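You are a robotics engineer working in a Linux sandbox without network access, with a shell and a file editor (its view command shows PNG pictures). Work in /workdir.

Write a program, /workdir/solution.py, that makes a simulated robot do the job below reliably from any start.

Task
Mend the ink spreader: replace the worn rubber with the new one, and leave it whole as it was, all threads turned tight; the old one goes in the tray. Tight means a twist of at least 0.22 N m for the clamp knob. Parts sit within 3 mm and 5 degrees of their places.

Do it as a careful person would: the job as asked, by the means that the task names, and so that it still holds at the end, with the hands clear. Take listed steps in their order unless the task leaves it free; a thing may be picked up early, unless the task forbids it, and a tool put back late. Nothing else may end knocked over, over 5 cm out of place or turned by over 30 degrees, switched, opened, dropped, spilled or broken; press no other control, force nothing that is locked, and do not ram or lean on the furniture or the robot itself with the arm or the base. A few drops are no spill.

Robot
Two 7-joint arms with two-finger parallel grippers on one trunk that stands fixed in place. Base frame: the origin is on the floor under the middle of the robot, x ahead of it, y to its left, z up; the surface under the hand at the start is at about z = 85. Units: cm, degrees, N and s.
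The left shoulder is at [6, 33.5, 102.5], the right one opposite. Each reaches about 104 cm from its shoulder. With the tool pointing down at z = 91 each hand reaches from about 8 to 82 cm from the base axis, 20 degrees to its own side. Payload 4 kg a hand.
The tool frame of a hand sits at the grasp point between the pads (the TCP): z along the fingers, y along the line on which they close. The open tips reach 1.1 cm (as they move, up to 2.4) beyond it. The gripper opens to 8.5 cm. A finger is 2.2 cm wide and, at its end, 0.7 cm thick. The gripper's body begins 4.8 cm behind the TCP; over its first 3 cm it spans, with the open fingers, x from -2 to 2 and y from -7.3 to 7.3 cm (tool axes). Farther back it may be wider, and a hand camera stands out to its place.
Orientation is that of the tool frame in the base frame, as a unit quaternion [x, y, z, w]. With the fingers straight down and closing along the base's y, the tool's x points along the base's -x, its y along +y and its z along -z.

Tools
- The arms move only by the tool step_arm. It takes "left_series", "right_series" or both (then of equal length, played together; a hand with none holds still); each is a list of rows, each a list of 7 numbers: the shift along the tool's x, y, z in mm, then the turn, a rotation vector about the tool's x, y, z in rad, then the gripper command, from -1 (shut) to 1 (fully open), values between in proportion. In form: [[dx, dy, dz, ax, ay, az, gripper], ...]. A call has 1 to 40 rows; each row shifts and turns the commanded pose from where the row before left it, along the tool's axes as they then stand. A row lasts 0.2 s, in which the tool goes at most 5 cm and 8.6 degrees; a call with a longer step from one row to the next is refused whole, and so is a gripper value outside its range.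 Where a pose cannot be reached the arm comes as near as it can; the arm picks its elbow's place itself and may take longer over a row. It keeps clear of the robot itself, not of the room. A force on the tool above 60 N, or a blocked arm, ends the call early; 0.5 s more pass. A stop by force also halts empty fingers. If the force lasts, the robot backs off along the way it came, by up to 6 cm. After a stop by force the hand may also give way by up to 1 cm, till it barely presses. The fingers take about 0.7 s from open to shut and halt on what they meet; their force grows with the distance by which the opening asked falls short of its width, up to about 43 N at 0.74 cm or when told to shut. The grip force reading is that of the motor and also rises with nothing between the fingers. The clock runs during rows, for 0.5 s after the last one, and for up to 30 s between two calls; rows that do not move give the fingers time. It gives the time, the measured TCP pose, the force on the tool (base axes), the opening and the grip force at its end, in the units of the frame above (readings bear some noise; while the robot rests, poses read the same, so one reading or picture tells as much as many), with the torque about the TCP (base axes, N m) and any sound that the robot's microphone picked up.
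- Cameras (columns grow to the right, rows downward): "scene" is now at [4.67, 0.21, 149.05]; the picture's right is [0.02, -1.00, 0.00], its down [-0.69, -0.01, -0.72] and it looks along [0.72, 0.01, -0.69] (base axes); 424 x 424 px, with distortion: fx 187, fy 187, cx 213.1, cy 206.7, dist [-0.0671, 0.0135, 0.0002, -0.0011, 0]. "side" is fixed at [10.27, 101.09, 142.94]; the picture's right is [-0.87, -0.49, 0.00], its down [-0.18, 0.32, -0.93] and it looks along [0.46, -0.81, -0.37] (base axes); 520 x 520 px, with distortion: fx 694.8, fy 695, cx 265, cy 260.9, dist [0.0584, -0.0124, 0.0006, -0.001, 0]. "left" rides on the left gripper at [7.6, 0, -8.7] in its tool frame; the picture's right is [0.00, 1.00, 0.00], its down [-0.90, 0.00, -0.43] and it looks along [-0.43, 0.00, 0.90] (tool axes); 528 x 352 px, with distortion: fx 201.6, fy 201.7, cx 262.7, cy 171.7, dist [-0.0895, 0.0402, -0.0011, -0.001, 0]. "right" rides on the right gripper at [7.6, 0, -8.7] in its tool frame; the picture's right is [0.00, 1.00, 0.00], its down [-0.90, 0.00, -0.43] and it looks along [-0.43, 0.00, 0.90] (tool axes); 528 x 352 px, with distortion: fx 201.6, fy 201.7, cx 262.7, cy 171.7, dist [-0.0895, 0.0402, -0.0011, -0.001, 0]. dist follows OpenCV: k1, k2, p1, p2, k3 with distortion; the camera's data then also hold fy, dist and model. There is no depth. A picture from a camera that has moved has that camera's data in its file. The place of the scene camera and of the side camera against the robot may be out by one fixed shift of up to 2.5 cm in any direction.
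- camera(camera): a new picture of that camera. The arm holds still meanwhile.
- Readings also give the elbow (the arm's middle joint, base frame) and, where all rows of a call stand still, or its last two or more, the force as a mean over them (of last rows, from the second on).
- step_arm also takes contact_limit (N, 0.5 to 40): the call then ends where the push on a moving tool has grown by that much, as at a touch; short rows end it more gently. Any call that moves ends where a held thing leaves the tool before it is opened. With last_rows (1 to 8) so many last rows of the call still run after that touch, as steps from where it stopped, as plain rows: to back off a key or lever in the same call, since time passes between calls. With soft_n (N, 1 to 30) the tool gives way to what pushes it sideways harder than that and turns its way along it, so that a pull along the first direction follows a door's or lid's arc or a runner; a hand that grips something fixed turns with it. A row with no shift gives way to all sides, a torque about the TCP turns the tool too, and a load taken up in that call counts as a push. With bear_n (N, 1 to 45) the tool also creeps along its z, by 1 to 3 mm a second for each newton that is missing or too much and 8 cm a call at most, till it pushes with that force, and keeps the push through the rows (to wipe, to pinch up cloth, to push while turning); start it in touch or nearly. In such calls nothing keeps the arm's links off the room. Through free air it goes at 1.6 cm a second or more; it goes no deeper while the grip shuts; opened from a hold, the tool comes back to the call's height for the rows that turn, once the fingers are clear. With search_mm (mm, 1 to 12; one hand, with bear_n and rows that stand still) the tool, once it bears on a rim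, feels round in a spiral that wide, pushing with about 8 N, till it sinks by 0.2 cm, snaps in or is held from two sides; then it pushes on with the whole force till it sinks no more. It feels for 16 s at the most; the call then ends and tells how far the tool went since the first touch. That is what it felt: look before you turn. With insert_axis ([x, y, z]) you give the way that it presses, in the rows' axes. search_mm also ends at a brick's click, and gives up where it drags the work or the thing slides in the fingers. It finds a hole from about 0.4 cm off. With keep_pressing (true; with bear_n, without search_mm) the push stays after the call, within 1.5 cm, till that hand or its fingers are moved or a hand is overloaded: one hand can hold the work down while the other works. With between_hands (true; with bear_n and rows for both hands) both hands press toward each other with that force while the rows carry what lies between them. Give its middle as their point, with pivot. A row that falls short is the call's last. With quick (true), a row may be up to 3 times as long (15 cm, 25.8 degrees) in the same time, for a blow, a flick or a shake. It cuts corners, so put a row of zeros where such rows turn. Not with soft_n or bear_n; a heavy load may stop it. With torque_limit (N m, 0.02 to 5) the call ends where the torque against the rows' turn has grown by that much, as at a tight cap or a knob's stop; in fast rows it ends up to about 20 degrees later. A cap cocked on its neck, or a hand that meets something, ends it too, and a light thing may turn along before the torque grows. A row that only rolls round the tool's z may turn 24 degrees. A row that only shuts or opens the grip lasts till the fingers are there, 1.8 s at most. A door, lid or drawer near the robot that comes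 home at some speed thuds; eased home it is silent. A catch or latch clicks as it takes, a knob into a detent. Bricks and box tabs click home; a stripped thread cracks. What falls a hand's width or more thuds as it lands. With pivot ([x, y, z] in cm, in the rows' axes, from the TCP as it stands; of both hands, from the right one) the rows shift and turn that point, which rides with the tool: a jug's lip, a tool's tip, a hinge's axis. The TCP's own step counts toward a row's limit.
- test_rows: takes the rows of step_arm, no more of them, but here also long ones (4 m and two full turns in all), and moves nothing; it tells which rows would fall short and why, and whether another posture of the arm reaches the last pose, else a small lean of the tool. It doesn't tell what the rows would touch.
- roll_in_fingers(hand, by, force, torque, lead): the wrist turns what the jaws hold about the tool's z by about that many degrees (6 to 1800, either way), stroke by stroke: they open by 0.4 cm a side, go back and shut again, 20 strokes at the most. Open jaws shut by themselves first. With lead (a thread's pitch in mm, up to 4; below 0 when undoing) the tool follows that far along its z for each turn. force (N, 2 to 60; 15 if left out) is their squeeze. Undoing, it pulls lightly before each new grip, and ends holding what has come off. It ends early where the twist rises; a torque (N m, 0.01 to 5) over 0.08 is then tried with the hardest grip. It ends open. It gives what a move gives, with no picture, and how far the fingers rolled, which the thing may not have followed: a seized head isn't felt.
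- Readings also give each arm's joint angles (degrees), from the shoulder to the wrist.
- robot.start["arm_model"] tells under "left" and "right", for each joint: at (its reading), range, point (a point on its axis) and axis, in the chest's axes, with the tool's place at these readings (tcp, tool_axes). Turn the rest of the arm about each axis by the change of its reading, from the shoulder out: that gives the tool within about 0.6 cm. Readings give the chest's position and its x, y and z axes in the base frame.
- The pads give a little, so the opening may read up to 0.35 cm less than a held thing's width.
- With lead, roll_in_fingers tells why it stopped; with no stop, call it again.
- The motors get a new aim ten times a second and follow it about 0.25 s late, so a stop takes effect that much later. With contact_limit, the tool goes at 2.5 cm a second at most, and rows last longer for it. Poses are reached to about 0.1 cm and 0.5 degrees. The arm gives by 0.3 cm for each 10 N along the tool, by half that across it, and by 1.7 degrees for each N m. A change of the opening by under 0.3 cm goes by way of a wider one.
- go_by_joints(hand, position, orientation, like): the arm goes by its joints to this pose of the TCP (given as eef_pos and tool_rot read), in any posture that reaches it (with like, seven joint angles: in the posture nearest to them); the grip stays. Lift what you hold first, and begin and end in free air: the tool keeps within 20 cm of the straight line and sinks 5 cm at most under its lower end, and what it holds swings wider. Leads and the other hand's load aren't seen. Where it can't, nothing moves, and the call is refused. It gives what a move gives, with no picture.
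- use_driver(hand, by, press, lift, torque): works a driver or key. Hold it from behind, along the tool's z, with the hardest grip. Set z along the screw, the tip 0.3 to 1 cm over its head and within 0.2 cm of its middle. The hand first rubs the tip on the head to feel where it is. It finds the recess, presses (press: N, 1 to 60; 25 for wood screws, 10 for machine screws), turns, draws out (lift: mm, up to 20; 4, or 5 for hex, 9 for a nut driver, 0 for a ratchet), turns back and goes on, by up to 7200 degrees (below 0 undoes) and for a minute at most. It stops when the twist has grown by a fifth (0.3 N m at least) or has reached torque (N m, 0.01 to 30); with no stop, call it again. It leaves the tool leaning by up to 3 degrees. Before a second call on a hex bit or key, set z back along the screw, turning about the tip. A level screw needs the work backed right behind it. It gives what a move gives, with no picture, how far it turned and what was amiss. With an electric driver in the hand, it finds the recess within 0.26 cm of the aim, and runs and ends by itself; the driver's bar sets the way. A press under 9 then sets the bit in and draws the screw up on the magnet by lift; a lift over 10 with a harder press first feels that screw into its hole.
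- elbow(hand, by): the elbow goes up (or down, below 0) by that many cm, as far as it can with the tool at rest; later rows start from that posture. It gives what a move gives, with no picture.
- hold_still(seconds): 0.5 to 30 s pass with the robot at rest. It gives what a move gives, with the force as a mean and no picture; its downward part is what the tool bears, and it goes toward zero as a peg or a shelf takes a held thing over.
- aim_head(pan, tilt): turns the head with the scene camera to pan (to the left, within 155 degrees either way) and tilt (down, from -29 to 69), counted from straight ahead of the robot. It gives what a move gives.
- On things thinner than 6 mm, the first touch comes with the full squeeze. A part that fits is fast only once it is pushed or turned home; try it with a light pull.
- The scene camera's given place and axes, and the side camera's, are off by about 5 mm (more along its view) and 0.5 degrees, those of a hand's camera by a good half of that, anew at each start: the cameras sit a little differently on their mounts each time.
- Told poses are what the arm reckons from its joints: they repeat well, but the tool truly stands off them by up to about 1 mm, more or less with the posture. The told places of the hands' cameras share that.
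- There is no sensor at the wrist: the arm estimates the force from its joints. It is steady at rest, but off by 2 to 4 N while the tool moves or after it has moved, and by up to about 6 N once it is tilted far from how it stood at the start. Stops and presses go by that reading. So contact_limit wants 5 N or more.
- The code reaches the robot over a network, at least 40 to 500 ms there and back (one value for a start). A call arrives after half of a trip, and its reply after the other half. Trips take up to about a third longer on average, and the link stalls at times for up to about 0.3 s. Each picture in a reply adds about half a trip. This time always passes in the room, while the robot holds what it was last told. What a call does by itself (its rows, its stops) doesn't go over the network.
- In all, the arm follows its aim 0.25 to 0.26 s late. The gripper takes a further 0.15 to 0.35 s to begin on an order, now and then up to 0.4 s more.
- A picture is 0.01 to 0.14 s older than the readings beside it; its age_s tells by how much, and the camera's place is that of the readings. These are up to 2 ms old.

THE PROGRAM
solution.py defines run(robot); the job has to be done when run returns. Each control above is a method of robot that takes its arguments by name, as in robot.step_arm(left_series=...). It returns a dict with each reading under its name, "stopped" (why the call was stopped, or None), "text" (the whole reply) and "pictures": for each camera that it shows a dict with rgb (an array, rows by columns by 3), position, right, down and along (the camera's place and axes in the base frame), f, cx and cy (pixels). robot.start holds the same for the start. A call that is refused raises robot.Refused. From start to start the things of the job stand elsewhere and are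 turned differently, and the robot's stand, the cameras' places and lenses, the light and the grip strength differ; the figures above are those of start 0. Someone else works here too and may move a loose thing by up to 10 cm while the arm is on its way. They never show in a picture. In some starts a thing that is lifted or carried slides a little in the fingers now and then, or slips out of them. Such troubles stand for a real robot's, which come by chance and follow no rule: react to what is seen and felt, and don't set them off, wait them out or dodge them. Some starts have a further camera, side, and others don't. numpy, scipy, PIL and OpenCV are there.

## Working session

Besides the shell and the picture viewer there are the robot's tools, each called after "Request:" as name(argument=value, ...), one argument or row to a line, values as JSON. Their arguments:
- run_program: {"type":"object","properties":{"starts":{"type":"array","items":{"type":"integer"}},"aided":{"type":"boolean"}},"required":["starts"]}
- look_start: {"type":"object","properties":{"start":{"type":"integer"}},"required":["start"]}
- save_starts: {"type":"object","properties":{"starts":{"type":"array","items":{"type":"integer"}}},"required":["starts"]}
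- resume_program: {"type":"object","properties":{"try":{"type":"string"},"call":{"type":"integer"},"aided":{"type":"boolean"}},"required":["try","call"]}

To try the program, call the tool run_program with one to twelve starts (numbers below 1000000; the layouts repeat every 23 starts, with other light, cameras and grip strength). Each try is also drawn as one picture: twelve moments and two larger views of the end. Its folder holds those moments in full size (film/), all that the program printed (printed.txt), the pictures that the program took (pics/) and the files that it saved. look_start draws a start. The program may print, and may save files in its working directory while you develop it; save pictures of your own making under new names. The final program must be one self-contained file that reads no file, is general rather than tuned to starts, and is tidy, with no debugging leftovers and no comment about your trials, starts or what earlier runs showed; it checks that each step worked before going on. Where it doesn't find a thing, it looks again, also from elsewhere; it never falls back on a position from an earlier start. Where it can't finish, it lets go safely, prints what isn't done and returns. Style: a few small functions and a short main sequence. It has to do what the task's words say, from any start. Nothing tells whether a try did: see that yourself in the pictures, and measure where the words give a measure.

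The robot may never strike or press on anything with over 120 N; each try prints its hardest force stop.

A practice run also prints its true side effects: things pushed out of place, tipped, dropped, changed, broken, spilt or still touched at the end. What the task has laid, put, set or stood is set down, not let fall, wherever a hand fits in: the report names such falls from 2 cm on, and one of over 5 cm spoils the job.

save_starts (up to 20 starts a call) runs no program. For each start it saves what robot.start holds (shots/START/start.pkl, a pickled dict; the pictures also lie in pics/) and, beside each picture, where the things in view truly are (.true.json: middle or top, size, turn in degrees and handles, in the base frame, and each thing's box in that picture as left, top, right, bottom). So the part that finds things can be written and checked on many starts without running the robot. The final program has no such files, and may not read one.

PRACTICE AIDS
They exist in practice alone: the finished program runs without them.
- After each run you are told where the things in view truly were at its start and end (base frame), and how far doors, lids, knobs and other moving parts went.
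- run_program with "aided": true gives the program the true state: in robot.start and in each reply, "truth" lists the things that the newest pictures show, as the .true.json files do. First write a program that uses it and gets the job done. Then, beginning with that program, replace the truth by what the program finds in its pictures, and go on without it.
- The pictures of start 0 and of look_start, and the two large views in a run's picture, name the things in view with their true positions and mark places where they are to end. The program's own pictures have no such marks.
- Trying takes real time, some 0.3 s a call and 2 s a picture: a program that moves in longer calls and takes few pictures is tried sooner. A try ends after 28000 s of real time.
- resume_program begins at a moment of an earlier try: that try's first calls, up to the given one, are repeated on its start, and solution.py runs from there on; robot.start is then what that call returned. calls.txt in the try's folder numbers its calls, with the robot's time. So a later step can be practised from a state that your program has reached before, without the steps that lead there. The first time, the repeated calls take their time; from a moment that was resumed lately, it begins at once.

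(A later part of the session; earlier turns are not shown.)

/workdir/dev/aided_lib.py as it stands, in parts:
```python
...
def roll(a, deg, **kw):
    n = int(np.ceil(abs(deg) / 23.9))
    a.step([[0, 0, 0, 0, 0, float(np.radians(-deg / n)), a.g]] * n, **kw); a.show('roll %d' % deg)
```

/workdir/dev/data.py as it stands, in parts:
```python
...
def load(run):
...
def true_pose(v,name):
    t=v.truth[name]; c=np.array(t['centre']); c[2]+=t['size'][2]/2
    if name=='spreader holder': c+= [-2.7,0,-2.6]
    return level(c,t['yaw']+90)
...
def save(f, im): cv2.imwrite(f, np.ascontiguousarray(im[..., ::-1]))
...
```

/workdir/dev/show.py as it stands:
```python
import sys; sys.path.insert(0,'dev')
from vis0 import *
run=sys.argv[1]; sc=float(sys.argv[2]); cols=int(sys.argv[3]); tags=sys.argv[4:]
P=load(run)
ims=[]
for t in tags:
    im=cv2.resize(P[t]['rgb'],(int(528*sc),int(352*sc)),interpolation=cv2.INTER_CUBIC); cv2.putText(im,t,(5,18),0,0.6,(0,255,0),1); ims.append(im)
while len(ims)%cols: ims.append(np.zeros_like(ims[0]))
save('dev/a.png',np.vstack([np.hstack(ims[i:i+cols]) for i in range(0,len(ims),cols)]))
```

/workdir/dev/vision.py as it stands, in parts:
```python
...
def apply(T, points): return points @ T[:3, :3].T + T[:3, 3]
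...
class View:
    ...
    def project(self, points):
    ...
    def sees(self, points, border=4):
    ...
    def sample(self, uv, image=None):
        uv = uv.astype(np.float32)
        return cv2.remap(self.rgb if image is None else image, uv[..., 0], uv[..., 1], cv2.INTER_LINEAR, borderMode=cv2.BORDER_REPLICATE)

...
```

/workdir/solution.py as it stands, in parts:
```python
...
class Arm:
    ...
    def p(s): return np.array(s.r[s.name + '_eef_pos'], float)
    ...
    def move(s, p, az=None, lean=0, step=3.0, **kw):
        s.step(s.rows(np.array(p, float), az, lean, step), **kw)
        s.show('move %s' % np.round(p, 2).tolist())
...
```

View /workdir/dev/a.png

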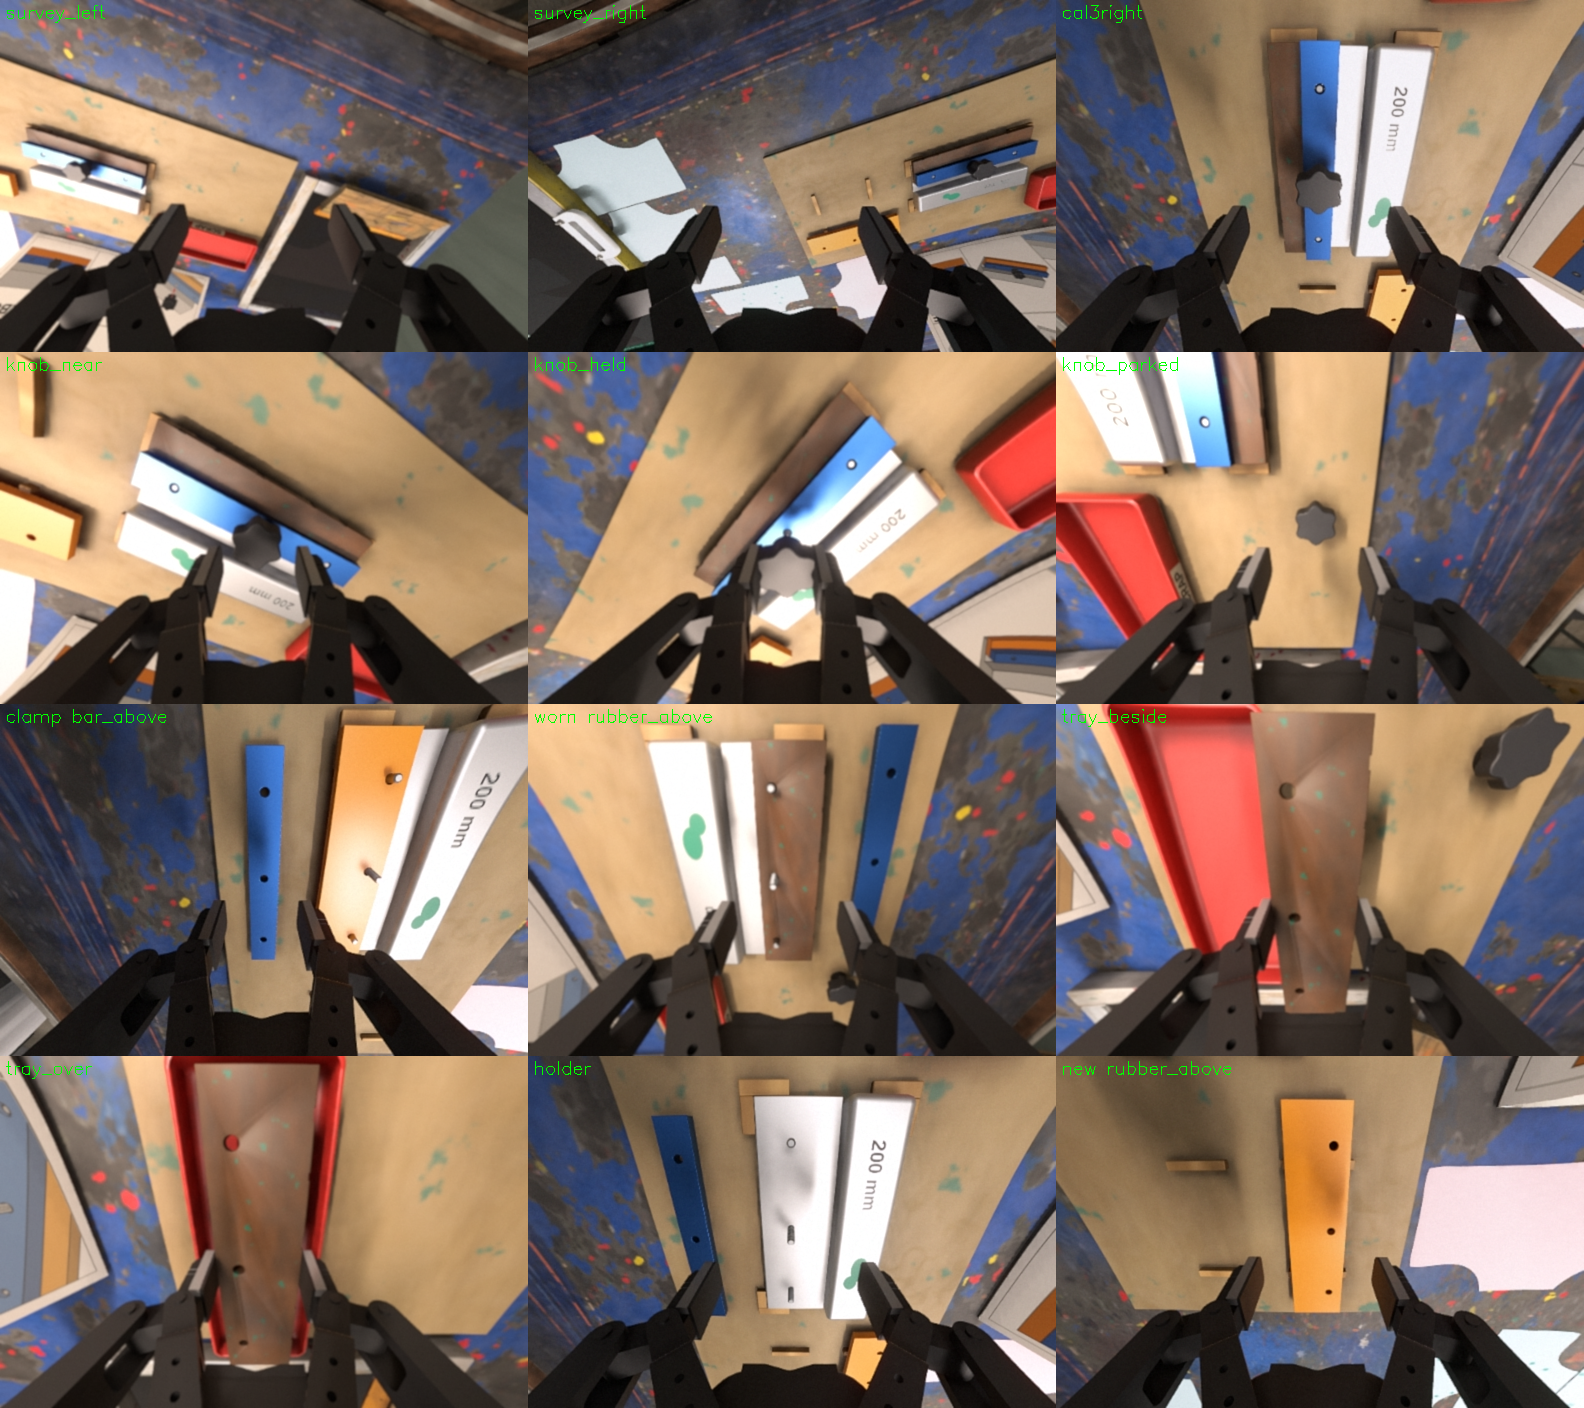

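View /workdir/start0/pics/000_scene.png

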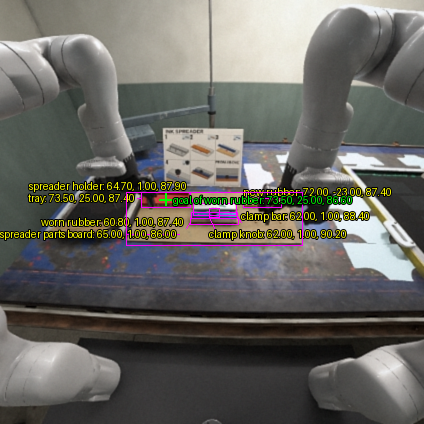

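```bash
cd /workdir; cat solution.py | tail -40; for r in 009 010 011 012 013; do echo == $r; cut -c1-260 runs/${r}_start0/printed.txt | head -24; done
```

```text
        a.g = (w + gap) / 4.25 - 1
        a.move(near(a, c + [0, 0, 7.5], az, lean), az, lean); see(a, name + '_above')
        if np.linalg.norm(C(name) - c) < 1: break
    c = C(name)
    p = tcp(c, w, az, lean, W[name]['foot_top_z'][0] + 0.15)
    go(a, p + [0, 0, 2.0], az, lean); see(a, name + '_near')
    a.move(p, az, lean, step=0.5, contact_limit=8)
    a.grip(0)
    a.move(a.p + [0, 0, 3.2], None, lean, step=0.5); see(a, name + '_held')
    return a.p - C(name)
def down(a, z, lean):
    a.move([*a.p[:2], z], None, lean, step=0.25, contact_limit=6)
def insert(a, name, w, lean, off, x):
    h = C('spreader holder')
    p = np.array([h[0] + x, h[1], 90.3]) + off
    go(a, p, home(a), lean, step=2); see(a, name + '_over')
    d = np.array([h[0] + x, h[1], 0]) - C(name); d[2] = 0
    if np.linalg.norm(d) > 0.15: go(a, a.p + d, home(a), lean)
    down(a, 87.0 + off[2], lean); see(a, name + '_in')
    a.grip(w + 1.0)
    a.move(near(a, a.p + [0, 0, 5.5], a.az, lean), None, lean, step=1.5); see(a, name + '_done')
def roll(a, deg, **kw):
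    n = int(np.ceil(abs(deg) / 23.9))
    a.step([[0, 0, 0, 0, 0, float(np.radians(-deg / n)), a.g]] * n, **kw); a.show('roll %d' % deg)
def run(robot):
    L = Arm(robot, 'left')
    Arm.show = lambda s, tag='': None
    L.g = 4.4 / 4.25 - 1
    L.move([73.5, 25, 94], 270)
    def tray():
        return np.array([t['centre'] for t in robot.camera(camera='left')['truth'] if t['name'] == 'tray' and 'centre' in t][0])
    c = tray()
    for tip, w in ((88.1, 5.6), (87.9, 5.6), (87.75, 5.6), (87.6, 5.6), (87.45, 5.6), (86.8, 4.9), (86.8, 5.0), (86.8, 5.1), (86.8, 5.2), (87.1, 5.1), (87.1, 5.2)):
        go(L, np.array([c[0], c[1], tip + 2.1]), 270, 0, step=1)
        z = L.p[2]
        L.grip(w); op = L.r['left_opening']
        L.move(L.p + [0, 0, 1.0], step=0.5); c = tray()
        L.move(L.p - [0, 0, 1.0], step=0.5)
        L.grip(4.4)
        print(tip, (w, op, round(float(z - 2.1), 2), c.tolist()))
== 009
88.0 [(5.31, 90.06), (5.73, 90.06), (6.11, 90.06), (6.53, 90.07), (7.01, 90.0), (8.61, 89.96)]
87.7 [(5.28, 89.77), (5.63, 89.74), (6.16, 89.75), (6.32, 89.79), (7.04, 89.84), (8.64, 89.8)]
87.4 [(5.28, 89.46), (5.63, 89.41), (6.16, 89.43), (6.37, 89.49), (7.15, 89.7), (8.64, 89.44)]
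87.2 [(5.28, 90.24), (5.68, 90.26), (6.08, 90.25), (6.48, 90.27), (7.01, 90.32), (8.51, 90.25)]
87.0 [(5.2, 88.72), (5.68, 88.68), (6.16, 88.7), (6.59, 88.68), (7.07, 88.72), (8.67, 89.05)]
86.75 [(6.21, 86.75), (5.95, 88.09), (6.24, 88.23), (6.64, 88.21), (7.07, 88.27), (8.51, 88.14)]
== 010
87.35 [(5.4, 5.41, 87.24, [73.5, 25.0, 88.3]), (5.8, 5.76, 87.31, [73.5, 25.0, 88.4])]
87.2 [(5.4, 5.36, 87.15, [73.5, 25.0, 88.3]), (5.8, 5.84, 87.2, [73.5, 25.0, 88.4])]
87.05 [(5.4, 5.31, 87.01, [73.5, 25.1, 88.6]), (5.8, 5.84, 87.11, [73.4, 25.1, 88.4])]
86.9 [(5.4, 5.36, 86.91, [73.3, 25.1, 88.4]), (5.8, 5.76, 86.93, [73.3, 25.2, 88.3])]
== 011
start t 299.5 l [62.02, 0.88, 92.76] az 449.8 [-0.1, 0.2] F [-0.7, -2.2, 1.7] M [-0.11, 0.02, 0.12] op 3.2 43.0 J [30, 53, 2, 45, -1, 82, -119] stopped in row 4 (left hand): the force on the tool changed 
search t 316.7 l [61.98, 0.84, 92.74] az 447.2 [-0.0, -0.2] F [3.5, 6.2, 9.5] M [0.24, -0.02, 0.02] op 3.2 42.4 J [30, 52, 2, 46, -2, 82, -116] 
   >> left joints allow a turn about the tool's z of: [310.0, -70.0] | the left tool went since the first touch: [-0.04, -0.04, -0.01]
    T [('clamp knob', [62.0, 1.0, 90.8], 27.0, 0), ('spreader holder', [64.7, 1.0, 87.9], -90.0, 0)]
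roll -240 t 323.8 l [62.05, 0.92, 92.65] az 207.4 [0.2, -0.2] F [3.8, 6.8, 7.4] M [-0.39, -0.5, 0.07] op 3.2 42.8 J [17, 57, -40, 45, 33, 86, 108] 
   >> left joints allow a turn about the tool's z of: [70.0, -310.0]
    T [('clamp knob', [61.9, 1.0, 90.7], 148.0, 0), ('spreader holder', [64.6, 1.0, 87.9], -90.0, 0)]
grip t 325.7 l [62.05, 0.92, 92.65] az 207.4 [0.2, -0.2] F [-0.3, -0.9, 0.7] M [-0.07, -0.01, 0.06] op 4.64 0.1 J [17, 57, -40, 45, 33, 86, 108] 
roll 240 t 330.1 l [61.47, 0.25, 92.11] az 447.0 [0.6, -0.5] F [1.1, 0.5, 0.6] M [-0.2, 0.26, 0.13] op 4.64 0.1 J [49, 60, 60, 48, -49, 91, -96] 
move [62.0, 1.05, 92.7] t 330.9 l [61.98, 1.01, 92.67] az 449.7 [0.2, 0.1] F [0.0, 0.2, 0.3] M [-0.21, 0.02, 0.03] op 4.64 0.1 J [48, 60, 60, 47, -49, 92, -98] 
grip t 332.6 l [61.95, 0.99, 92.77] az 449.6 [0.3, -0.0] F [-0.3, -2.0, 0.6] M [-0.21, 0.16, -0.05] op 3.68 43.0 J [48, 60, 60, 47, -49, 92, -99] 
roll -240 t 334.1 l [62.03, 0.97, 92.75] az 412.9 [0.2, 0.2] F [-0.3, -1.2, -0.1] M [-0.1, 0.15, 0.13] op 3.68 42.6 J [41, 55, 34, 46, -27, 86, -70] stopped in row 3 (left hand): the torque grew by the amount 
   >> left joints allow a turn about the tool's z of: [270.0, -110.0] | stopped in row 3 (left hand): the torque grew by the amount asked; the commanded pose is now the measured one
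    T [('clamp knob', [62.0, 1.0, 90.7], -158.0, 0), ('spreader holder', [64.7, 1.0, 87.9], -90.0, 0)]
still t 335.9 l [62.03, 0.97, 92.75] az 412.9 [0.2, 0.2] F [0.1, 0.1, -0.5] M [-0.08, 0.14, 0.13] op 3.68 43.5 J [41, 55, 34, 46, -27, 86, -70] 
grip t 337.1 l [62.03, 0.97, 92.77] az 412.9 [0.2, 0.2] F [0.1, -0.2, -0.6] M [-0.1, 0.09, 0.04] op 4.61 0.0 J [41, 55, 34, 46, -27, 86, -70] 
still t 338.8 l [62.03, 0.97, 92.75] az 412.9 [0.2, 0.2] F [0.3, -0.1, -0.6] M [-0.08, 0.11, 0.06] op 4.61 0.1 J [41, 55, 34, 46, -27, 86, -70] 
rif t 362.1 l [62.0, 0.92, 92.69] az 232.9 [0.4, -0.3] F [1.3, -0.8, 1.0] M [0.14, 0.38, 0.08] op 5.41 0.0 J [26, 53, -12, 46, 10, 81, 93] 
   >> fingers rolled: 360.0 | strokes: 3
    T [('clamp knob', [62.0, 1.0, 90.6], -158.0, 0), ('spreader holder', [64.7, 1.0, 87.9], -90.0, 0)]
still t 363.9 l [62.0, 0.92, 92.7] az 232.9 [0.4, -0.3] F [1.3, -0.7, 0.9] M [0.12, 0.38, 0.07] op 5.41 0.1 J [26, 53, -12, 46, 10, 81, 93] 
grip t 365.4 l [61.98, 0.93, 92.72] az 232.9 [0.4, -0.3] F [1.1, -0.6, 1.0] M [0.1, 0.37, 0.04] op 3.68 42.6 J [26, 53, -12, 46, 10, 82, 93] 
still t 367.0 l [61.98, 0.93, 92.72] az 232.9 [0.4, -0.3] F [1.2, -0.7, 1.0] M [0.11, 0.38, 0.04] op 3.68 42.8 J [26, 53, -12, 46, 10, 82, 93] 
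az 229.9 [0.05, 0.44, 0.08] 3.68 None []
== 012
first t 323.6 l [62.06, 0.92, 92.67] az 207.7 [0.1, -0.1] F [5.3, 5.3, 8.1] M [0.17, -0.2, 0.03] op 3.2 42.6 J [17, 57, -40, 45, 33, 86, 108] 
    T [('clamp knob', [62.0, 1.0, 90.7], 148.0, 0)]
0 az 447 -> 206 [-0.19, 0.09, -0.04] [-0.36, -0.14, -0.04] 3.68 False
1 az 447 -> 206 [-0.24, 0.07, 0.16] [-0.05, -0.06, -0.04] 3.68 False
2 az 447 -> 206 [-0.09, -0.02, 0.08] [-0.2, 0.04, 0.0] 3.68 False
3 az 447 -> 206 [-0.02, 0.36, -0.09] [-0.07, -0.11, 0.01] 3.68 False
4 az 447 -> 207 [0.02, 0.14, 0.12] [-0.12, 0.2, 0.03] 3.68 False
5 az 447 -> 207 [-0.01, 0.25, -0.04] [-0.17, -0.15, 0.04] 3.68 False
6 az 447 -> 206 [-0.07, 0.32, 0.07] [-0.16, 0.19, 0.09] 3.68 False
7 az 447 -> 206 [-0.21, 0.12, 0.02] [-0.44, 0.02, 0.04] 3.68 False
8 az 447 -> 344 [-0.22, 0.28, -0.01] [-0.41, 0.36, 0.05] 3.68 True
    T [('clamp knob', [62.0, 1.1, 90.2], 7.0, 0)]
still t 444.1 l [61.99, 0.96, 92.17] az 344.0 [-0.1, 0.4] F [-1.5, -3.0, -0.3] M [0.25, -0.21, -0.17] op 3.65 42.0 J [25, 53, -13, 47, 11, 81, -19] 
still t 447.3 l [61.99, 0.96, 92.17] az 344.0 [-0.1, 0.4] F [-0.2, -0.7, 0.3] M [0.0, 0.09, 0.0] op 4.61 0.1 J [25, 53, -13, 47, 11, 81, -19] 
rif t 460.8 l [62.0, 0.93, 92.17] az 328.6 [-0.0, 0.4] F [0.4, 0.4, 0.5] M [-0.07, 0.14, -0.05] op 5.36 0.0 J [24, 53, -16, 46, 13, 81, -4] the twist at the wrist rose to the torque asked for
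   >> fingers rolled: 11.0 | strokes: 2 | stopped: the twist at the wrist rose to the torque asked for
    T [('clamp knob', [62.0, 1.0, 90.2], -11.0, 0)]
still t 462.6 l [62.0, 0.93, 92.17] az 328.6 [-0.0, 0.4] F [0.6, 0.4, 0.6] M [-0.06, 0.17, -0.05] op 5.36 0.0 J [24, 53, -16, 46, 13, 81, -4] 
still t 465.7 l [61.98, 0.93, 92.18] az 328.6 [-0.0, 0.4] F [1.3, 0.8, 1.0] M [-0.1, 0.27, 0.01] op 3.65 43.1 J [24, 53, -16, 46, 13, 81, -4] 
az 326.3 0.41 3.65 None [] [-13.0, -90.0, -90.0]
az 323.4 0.4 3.65 None [] [-16.0, -90.0, -90.0]
az 320.5 0.42 3.65 None [] [-18.0, -90.0, -90.0]
az 317.5 0.98 3.65 None [] [-21.0, -90.0, -90.0]
az 314.5 0.63 3.65 None [] [-23.0, -90.0, -90.0]
== 013
88.1 (5.6, 5.63, 88.06, [73.5, 25.0, 87.4])
87.9 (5.6, 5.63, 87.93, [73.5, 25.0, 87.4])
87.75 (5.6, 5.6, 87.81, [73.5, 25.0, 87.4])
87.6 (5.6, 5.57, 88.11, [73.7, 25.0, 87.4])
87.45 (5.6, 5.68, 88.06, [73.9, 25.0, 87.4])
86.8 (4.9, 4.88, 88.15, [74.9, 25.0, 87.4])
86.8 (5.0, 4.99, 88.11, [75.6, 24.9, 87.4])
86.8 (5.1, 5.12, 87.91, [76.3, 24.9, 87.4])
86.8 (5.2, 5.25, 88.1, [76.6, 24.9, 87.4])
87.1 (5.1, 5.44, 87.9, [76.8, 24.8, 87.4])
87.1 (5.2, 5.2, 87.08, [76.7, 24.8, 88.4])
```

```bash
cd /workdir; python3 dev/show.py 008_start5 1.4 2 knob_above knob_near2 knob_held2 knob_over; tail -22 runs/008_start5/printed.txt | cut -c1-220
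```

```text
move [53.26, 9.66, 92.02] t 279.0 r [53.27, 9.68, 92.06] az 90.0 [-0.2, 8.1] F [-0.4, 0.3, -0.7] M [0.0, 0.09, -0.06] op 2.59 29.1 J [42, 46, 8, 60, -13, 69, 57] 
    T clamp bar [53.3, 10.0, 89.9] -90.0 0
move [61.97, 10.68, 92.46] t 280.9 r [61.98, 10.71, 92.35] az 90.0 [0.0, 8.0] F [-0.3, -0.6, 0.7] M [-0.13, 0.01, 0.05] op 2.59 28.7 J [37, 62, 7, 27, -13, 87, 57] 
    T clamp bar [62.0, 11.0, 90.2] -90.0 0
move [61.98, 10.71, 89.16] t 284.1 r [61.92, 10.71, 90.51] az 90.1 [-0.0, 7.9] F [0.8, 0.6, 2.2] M [-0.03, 0.14, 0.22] op 2.59 28.9 J [37, 62, 7, 31, -13, 83, 58] stopped in row 11 (right hand): the force on the tool cha
    T clamp bar [62.0, 11.0, 88.4] -90.0 0
grip t 285.7 r [61.92, 10.7, 90.51] az 90.1 [-0.1, 8.0] F [0.2, 0.9, 2.3] M [-0.12, 0.06, 0.27] op 3.55 0.1 J [37, 62, 7, 31, -13, 83, 58] 
move [61.21, 10.14, 96.01] t 287.2 r [61.27, 10.18, 96.02] az 90.1 [-0.1, 8.0] F [0.1, -1.2, 0.5] M [0.06, 0.15, 0.07] op 3.55 0.0 J [36, 59, 7, 26, -13, 91, 56] 
move [60.09, 9.25, 101.02] t 288.6 r [60.11, 9.26, 101.0] az 90.1 [-0.1, 9.8] F [0.3, 0.1, 0.0] M [0.06, 0.08, 0.12] op 3.55 0.1 J [36, 55, 6, 26, -13, 94, 56] 
move [48, -30, 104] t 291.7 r [48.01, -30.02, 104.18] az 90.2 [0.1, -0.1] F [-1.2, 1.5, 1.0] M [-0.19, -0.12, 0.04] op 3.55 0.0 J [12, 16, 11, 88, -3, 76, 89] 
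move [54.5, 26.0, 95.5] t 293.3 l [54.55, 26.0, 95.43] az 270.2 [-0.2, 0.1] F [-0.4, 1.2, 1.3] M [-0.38, -0.16, -0.02] op 6.43 0.1 J [-17, 36, -43, 84, 25, 70, 61] 
move [54.5, 26.0, 92.0] t 294.6 l [54.5, 26.04, 92.05] az 269.7 [0.3, -0.0] F [-0.2, 1.8, 0.3] M [-0.35, -0.19, -0.19] op 6.43 0.0 J [-17, 38, -42, 88, 27, 64, 60] 
    T clamp knob [61.0, 28.3, 87.5] -156.0 0
move [61.0, 28.3, 89.4] t 297.2 l [60.88, 28.27, 89.4] az 270.1 [-0.0, 0.2] F [-0.7, 0.1, 1.9] M [-0.26, -0.17, 0.03] op 6.43 0.1 J [-15, 46, -39, 76, 29, 68, 64] 
move [61.0, 28.3, 89.4] t 298.1 l [61.08, 28.33, 89.41] az 270.1 [0.1, 0.1] F [0.7, 0.8, 1.3] M [-0.27, 0.09, -0.03] op 6.43 0.0 J [-15, 46, -39, 76, 29, 68, 64] 
grip t 299.7 l [61.1, 28.3, 89.42] az 270.2 [0.1, -0.2] F [0.6, 0.9, 0.2] M [-0.24, 0.11, 0.06] op 2.59 29.2 J [-15, 46, -38, 76, 29, 68, 64] 
move [61.1, 28.3, 93.72] t 301.4 l [61.05, 28.35, 93.76] az 270.2 [-0.4, -0.2] F [1.0, -1.0, -0.9] M [0.04, 0.1, -0.22] op 2.59 29.0 J [-15, 44, -39, 71, 27, 74, 66] 
    T clamp knob [61.1, 28.5, 92.2] -88.0 91
move [61.95, 10.85, 92.96] t 306.9 l [61.91, 10.83, 92.9] az 450.0 [-0.1, -0.2] F [1.0, -0.1, -0.7] M [-0.16, 0.03, -0.05] op 2.59 28.8 J [23, 45, 3, 60, -2, 74, -110] 
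    T clamp knob [61.9, 10.7, 91.3] 91.0 91
move [61.91, 10.83, 91.86] t 308.7 l [61.93, 10.81, 92.78] az 449.9 [-0.2, -0.3] F [-1.0, 0.5, 1.5] M [-0.25, -0.24, -0.01] op 2.59 29.2 J [23, 45, 3, 61, -2, 74, -110] stopped in row 4 (left hand): the force on the tool
T {'name': 'clamp knob', 'centre': [61.9, 10.7, 91.2], 'size': [3.7, 3.2, 2.6], 'yaw': 91.0, 'tilt': 91, 'foot_top_z': [88.8, 93.6]}
```

View /workdir/dev/a.png

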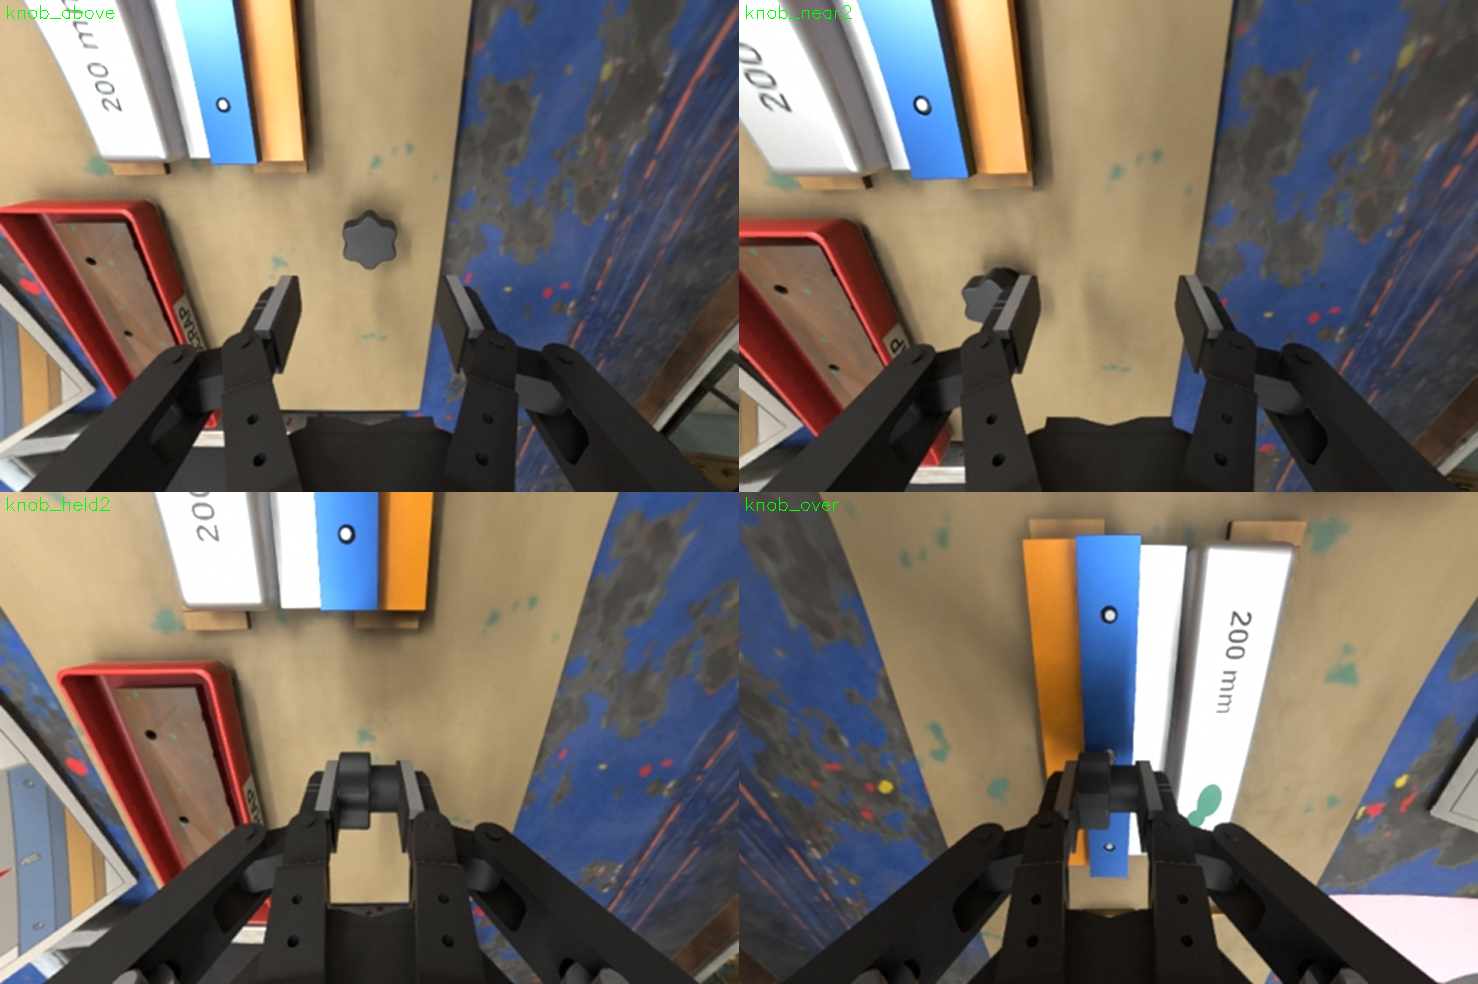

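```bash
cd /workdir; cat > dev/col.py <<'E'
from data import *
import json
np.set_printoptions(precision=2,suppress=True,linewidth=220)
def shot(st):
    S=pickle.load(open(f'shots/{st}/start.pkl','rb')); out={}
    for cam,pic in S['pictures'].items():
        tool=None
        if cam in('left','right'):
            tool=np.eye(4); tool[:3,:3]=Rotation.from_quat(S[cam+'_tool_rot']).as_matrix(); tool[:3,3]=S[cam+'_eef_pos']
        v=View(pic,tool); v.cam=cam
        v.truth={t['name']:t for t in json.load(open(f'shots/{st}/pics/000_scene.true.json'))['things'] if 'centre' in t}
        out[cam]=v
    return out
if __name__=='__main__':
    ims=[]
    for st in range(23):
        V=shot(st); row=[]
        for name,xs,ys in (('clamp bar',[0],[-8,-5,-4,4,5,8]),('new rubber',[-1,0],[-8,-4,0,4,8]),('worn rubber',[-1.3],[-8,-4,4,8]),('tray',[0],[-6,0,6]),('spreader holder',[-8],[-20,-10,0,10,20])):
            cs=[]
            for cam in ('left','right'):
                v=V[cam]; T=true_pose(v,name)
                P=apply(T,np.array([[x,y,0] for x in xs for y in ys],float)); ok=v.sees(P)
                if ok.any(): cs.append(v.sample(v.project(P[ok])[None])[0])
            row.append(np.median(np.vstack(cs),0).astype(int) if cs else None)
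        print(st,*row)
        ims.append(cv2.resize(V['left' if st%2 else 'right'].pic['rgb'],(330,220),interpolation=cv2.INTER_AREA))
    ims.append(ims[0]*0)
    save('dev/a.png',np.vstack([np.hstack(ims[i:i+4]) for i in range(0,24,4)]))
E
python3 dev/col.py
```

```text
0 [ 60 101 170] [254 199 114] [180 145 125] [254  90  79] [238 194 144]
1 [ 61 112 183] [254 203 109] [129 104  86] [248  84  74] [193 164 120]
2 [ 77 130 206] [254 212 124] [132 105  90] [213  84  78] [193 167 130]Traceback (most recent call last):
  File "/workdir/dev/col.py", line 21, in <module>
    v=V[cam]; T=true_pose(v,name)
                ~~~~~~~~~^^^^^^^^
  File "/workdir/dev/data.py", line 15, in true_pose
    t=v.truth[name]; c=np.array(t['centre']); c[2]+=t['size'][2]/2
      ~~~~~~~^^^^^^
KeyError: 'tray'
```

View /workdir/dev/a.png

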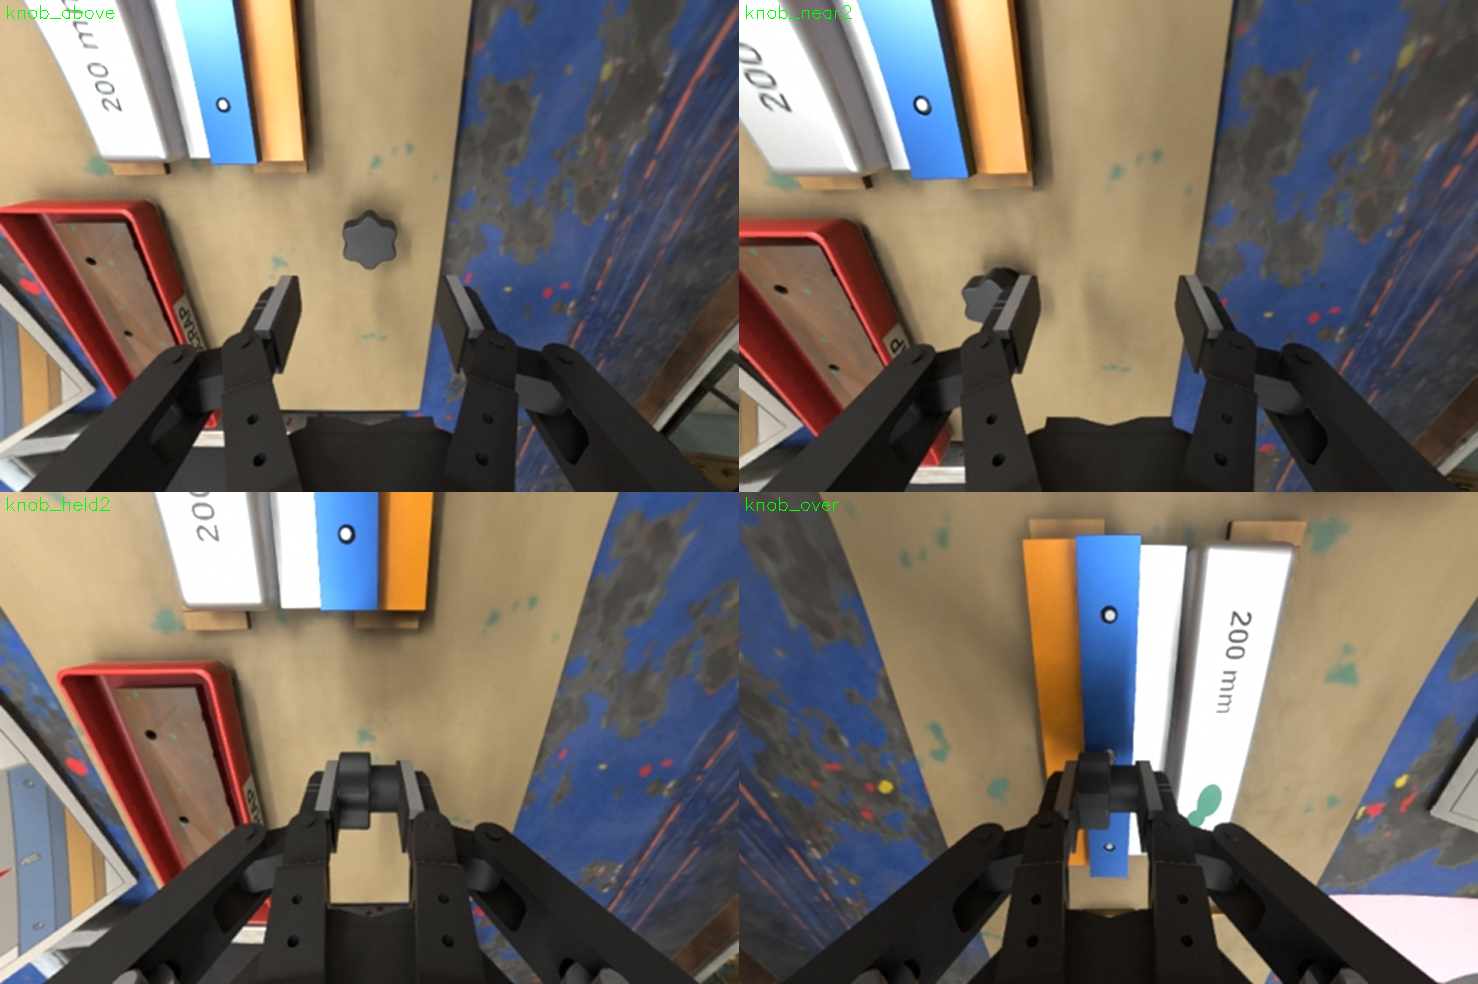

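```bash
cd /workdir; python3 - <<'E'
import re
s=open('dev/col.py').read()
s=s.replace("v.truth={t['name']:t for t in json.load(open(f'shots/{st}/pics/000_scene.true.json'))['things'] if 'centre' in t}",
"v.truth={t['name']:t for c in S['pictures'] for t in json.load(open(f'shots/{st}/pics/000_{c}.true.json'))['things'] if 'centre' in t}")
s=s.replace("v=V[cam]; T=true_pose(v,name)","v=V[cam]\n                if name not in v.truth: continue\n                T=true_pose(v,name)")
open('dev/col.py','w').write(s)
E
python3 dev/col.py
```

```text
0 [ 60 101 170] [254 199 114] [180 145 125] [254  90  79] [238 194 144]
1 [ 61 112 183] [254 203 109] [129 104  86] [248  84  74] [193 164 120]
2 [ 77 130 206] [254 212 124] [132 105  90] [213  84  78] [193 167 130]
3 [ 89 149 222] [254 216 112] [121 103  90] None None
4 [ 57 112 193] [254 197  96] [128 113 101] [192  71  70] [172 161 129]
5 [ 81 141 228] [247 186  91] [127 106  91] None [187 167 131]
6 [153 211 237] [231 187 108] [138 116  98] [215  79  69] [184 160 117]
7 [ 74 135 218] [254 220 121] [126 111  96] None None
8 [ 78 128 194] [254 203 102] [131 101  85] None [185 159 120]
9 [108 175 231] [232 202 126] [150 125 108] None [203 178 140]
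10 [ 64 120 196] [254 204 118] [128 108  90] [188  64  55] [173 151 113]
11 [ 66 127 212] [254 211 107] [128 105  89] [198  76  70] [185 163 127]
12 [ 76 138 218] [254 234 105] [123 101  83] None [200 182 134]
13 [ 59 109 176] [245 203 106] [113 100  90] [184  75  74] [187 170 138]
14 [ 55 105 179] [244 183  90] [115  94  76] None [180 157 122]
15 [ 65 117 198] [254 213 116] [148 124 110] [239  86  83] [203 177 144]
16 [ 57 109 196] [254 206 113] [131 109  96] None [193 171 142]
17 [ 42  78 136] [228 149  64] [94 77 66] [163  60  56] [143 124  94]
18 [ 50  97 168] [235 173  86] [113  91  77] None [169 149 115]
19 [ 75 142 222] [254 187  88] [121  98  79] None [180 162 124]
20 [ 64 114 189] [254 214 114] [135 113  97] [223  79  72] [188 169 128]
21 [ 54 102 173] [234 173  95] [120  97  82] [248  82  72] [192 158 118]
22 [ 50  98 177] [234 160  68] [101  87  79] [237  85  78] [167 152 118]
```

View /workdir/dev/a.png

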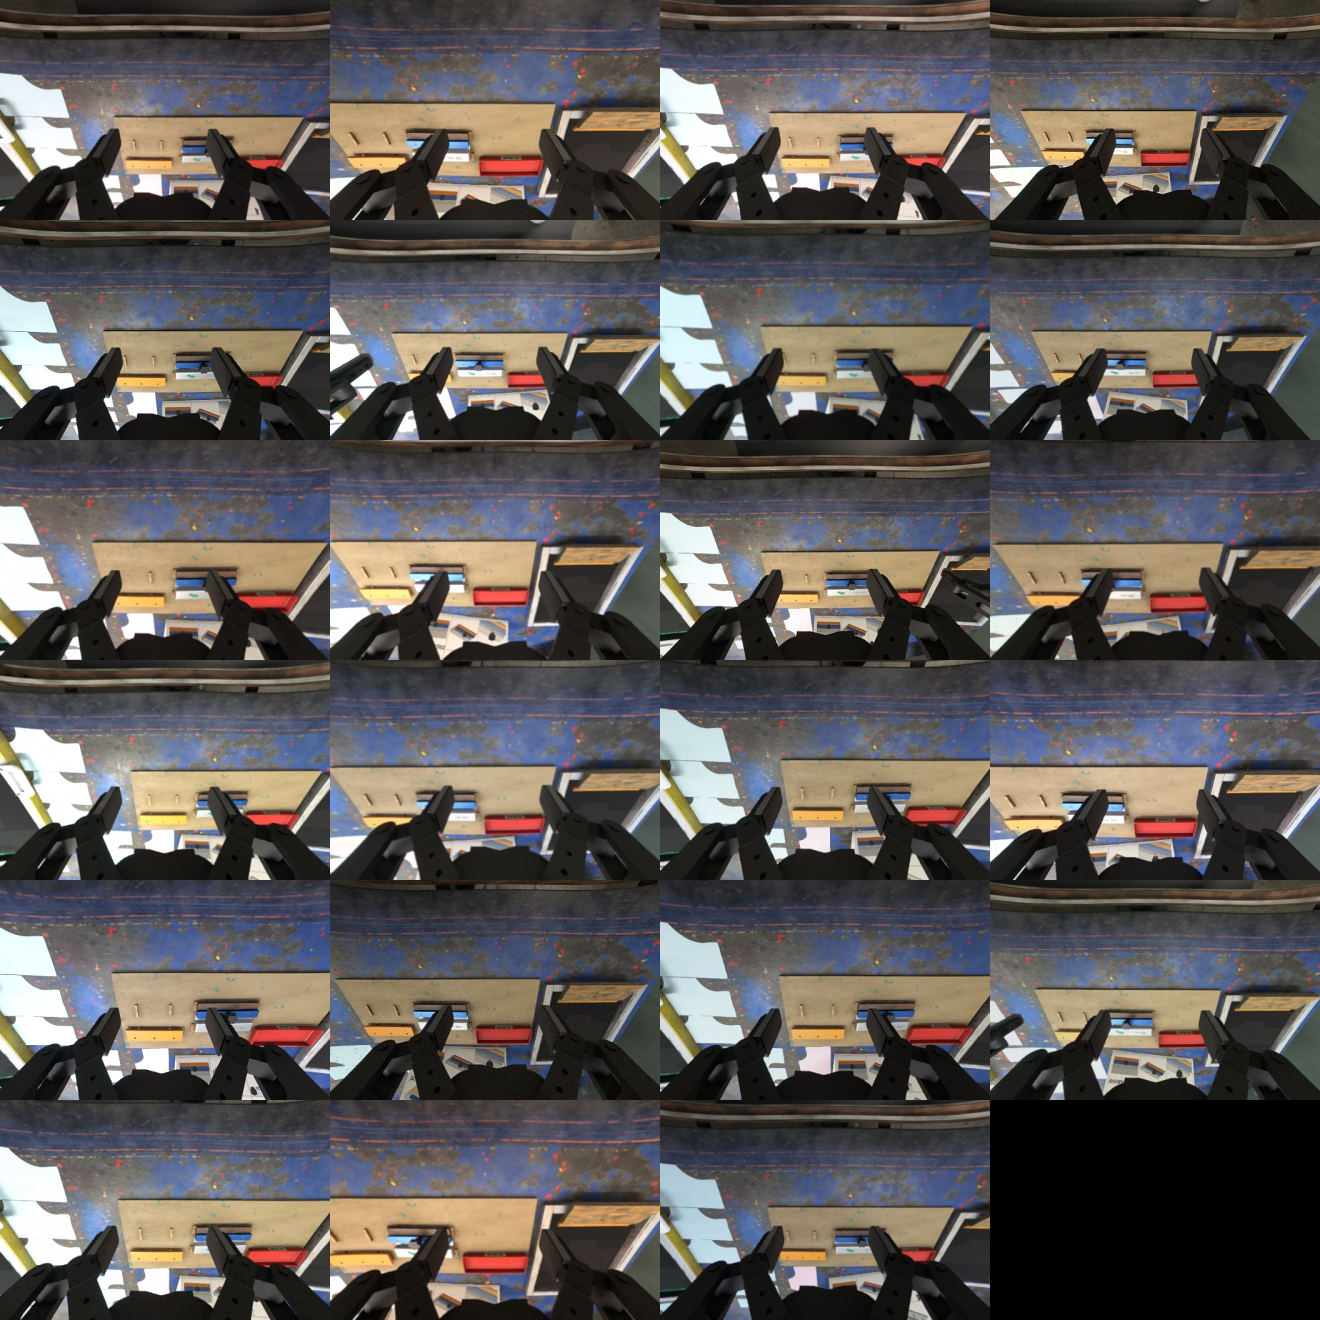

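```bash
cd /workdir; cat dev/aided_lib.py > solution.py; cat >> solution.py <<'E'
def run(robot):
    L = Arm(robot, 'left')
    Arm.show = lambda s, tag='': None
    L.g = -1
    def st(tag):
        r = L.pic(tag); t = {x['name']: x for x in r['truth'] if 'centre' in x}
        k, h = t['clamp knob'], t['spreader holder']
        print(tag, L.p.tolist(), 'F', L.r['left_contact_force'], 'op', L.r['left_opening'], 'K', k['centre'], k['yaw'], k['tilt'], 'H', h['centre'], h['tilt'], (L.r['stopped'] or '')[:25])
    st('start')
    p0 = L.p.copy()
    L.move(p0 + [0, 0, 0.7], step=0.3); st('up')
    for d in ((0.0, 0.1), (0.2, 0.1), (0.3, 0.1), (0.45, 0.1)):
        for _ in range(3):
            L.move(np.array([62 + d[0], p0[1] + d[1], p0[2] + 0.6]), 450, step=0.5)
        st('over %s' % (d,))
        L.move([*L.p[:2], p0[2] - 0.6], step=0.15, contact_limit=6); st('  on')
        L.move(L.p - [0, 0, 0.12]); 
        roll(L, -120); st('  rolled')
        z = L.p[2]
        L.move(L.p + [0, 0, 0.55], step=0.15); st('  pulled')
        L.move([*L.p[:2], z], step=0.15)
        roll(L, 150)
        L.move(L.p + [0, 0, 0.7], step=0.2); st('  freed')
E
```

```text
(no output)
```

Request:
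resume_program(
  try="008_start0",
  call=164,
  aided=true,
)

```text
start 0: the program crashed; ended at 300 s after 0 calls; force stops 0; side effects: sq knob is still touched; picture: runs/014_start0/film.png
truly, at the start (base frame, cm): new rubber middle [72.0, -23.0, 87.4], turned -90.0 degrees; clamp bar middle [62.0, 1.0, 88.4], turned -90.0 degrees; clamp knob middle [62.0, 1.0, 90.2], turned -90.0 degrees; worn rubber middle [60.8, 1.0, 87.4], turned -90.0 degrees; tray top [73.5, 25.0, 86.6], turned -90.0 degrees; spreader holder middle [64.7, 1.0, 87.9], turned -90.0 degrees; tray middle [73.5, 25.0, 87.4], turned -90.0 degrees; spreader parts board middle [65.0, 1.0, 86.0], turned -90.0 degrees
truly, at the end (base frame, cm): new rubber middle [60.8, 1.1, 87.4], turned -90.0 degrees; clamp bar middle [62.0, 1.1, 88.4], turned -90.0 degrees; clamp knob middle [62.0, 1.1, 90.8], turned 30.0 degrees; worn rubber middle [73.4, 24.9, 87.0], turned -90.0 degrees; tray top [73.4, 24.9, 86.6], turned -90.0 degrees; spreader holder middle [64.7, 1.1, 87.9], turned -90.0 degrees; spreader parts board middle [65.0, 1.0, 86.0], turned -90.0 degrees; tray middle [73.4, 24.9, 87.4], turned -90.0 degrees; spreader leaflet middle [96.7, 7.9, 98.3], turned -91.0 degrees; front panel of the first station middle [42.7, -68.2, 85.0], its own corners [[38.8, -52.4, 85.0], [38.4, -82.5, 85.0], [49.0, -84.9, 85.0], [50.2, -53.0, 85.0]], 100% lying open; fabric panel middle [97.0, -24.2, 85.0], its own corners [[82.7, -28.9, 85.0], [111.6, -27.9, 85.0], [111.2, -16.9, 85.0], [82.3, -17.9, 85.0]], 100% lying open
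Traceback (most recent call last):
  File "solution.py", line 69, in run
    L = Arm(robot, 'left')
        ^^^
NameError: name 'Arm' is not defined
```

```bash
cd /workdir; cat dev/lib0.py solution.py > /tmp/s.py && mv /tmp/s.py solution.py
```

```text
(no output)
```

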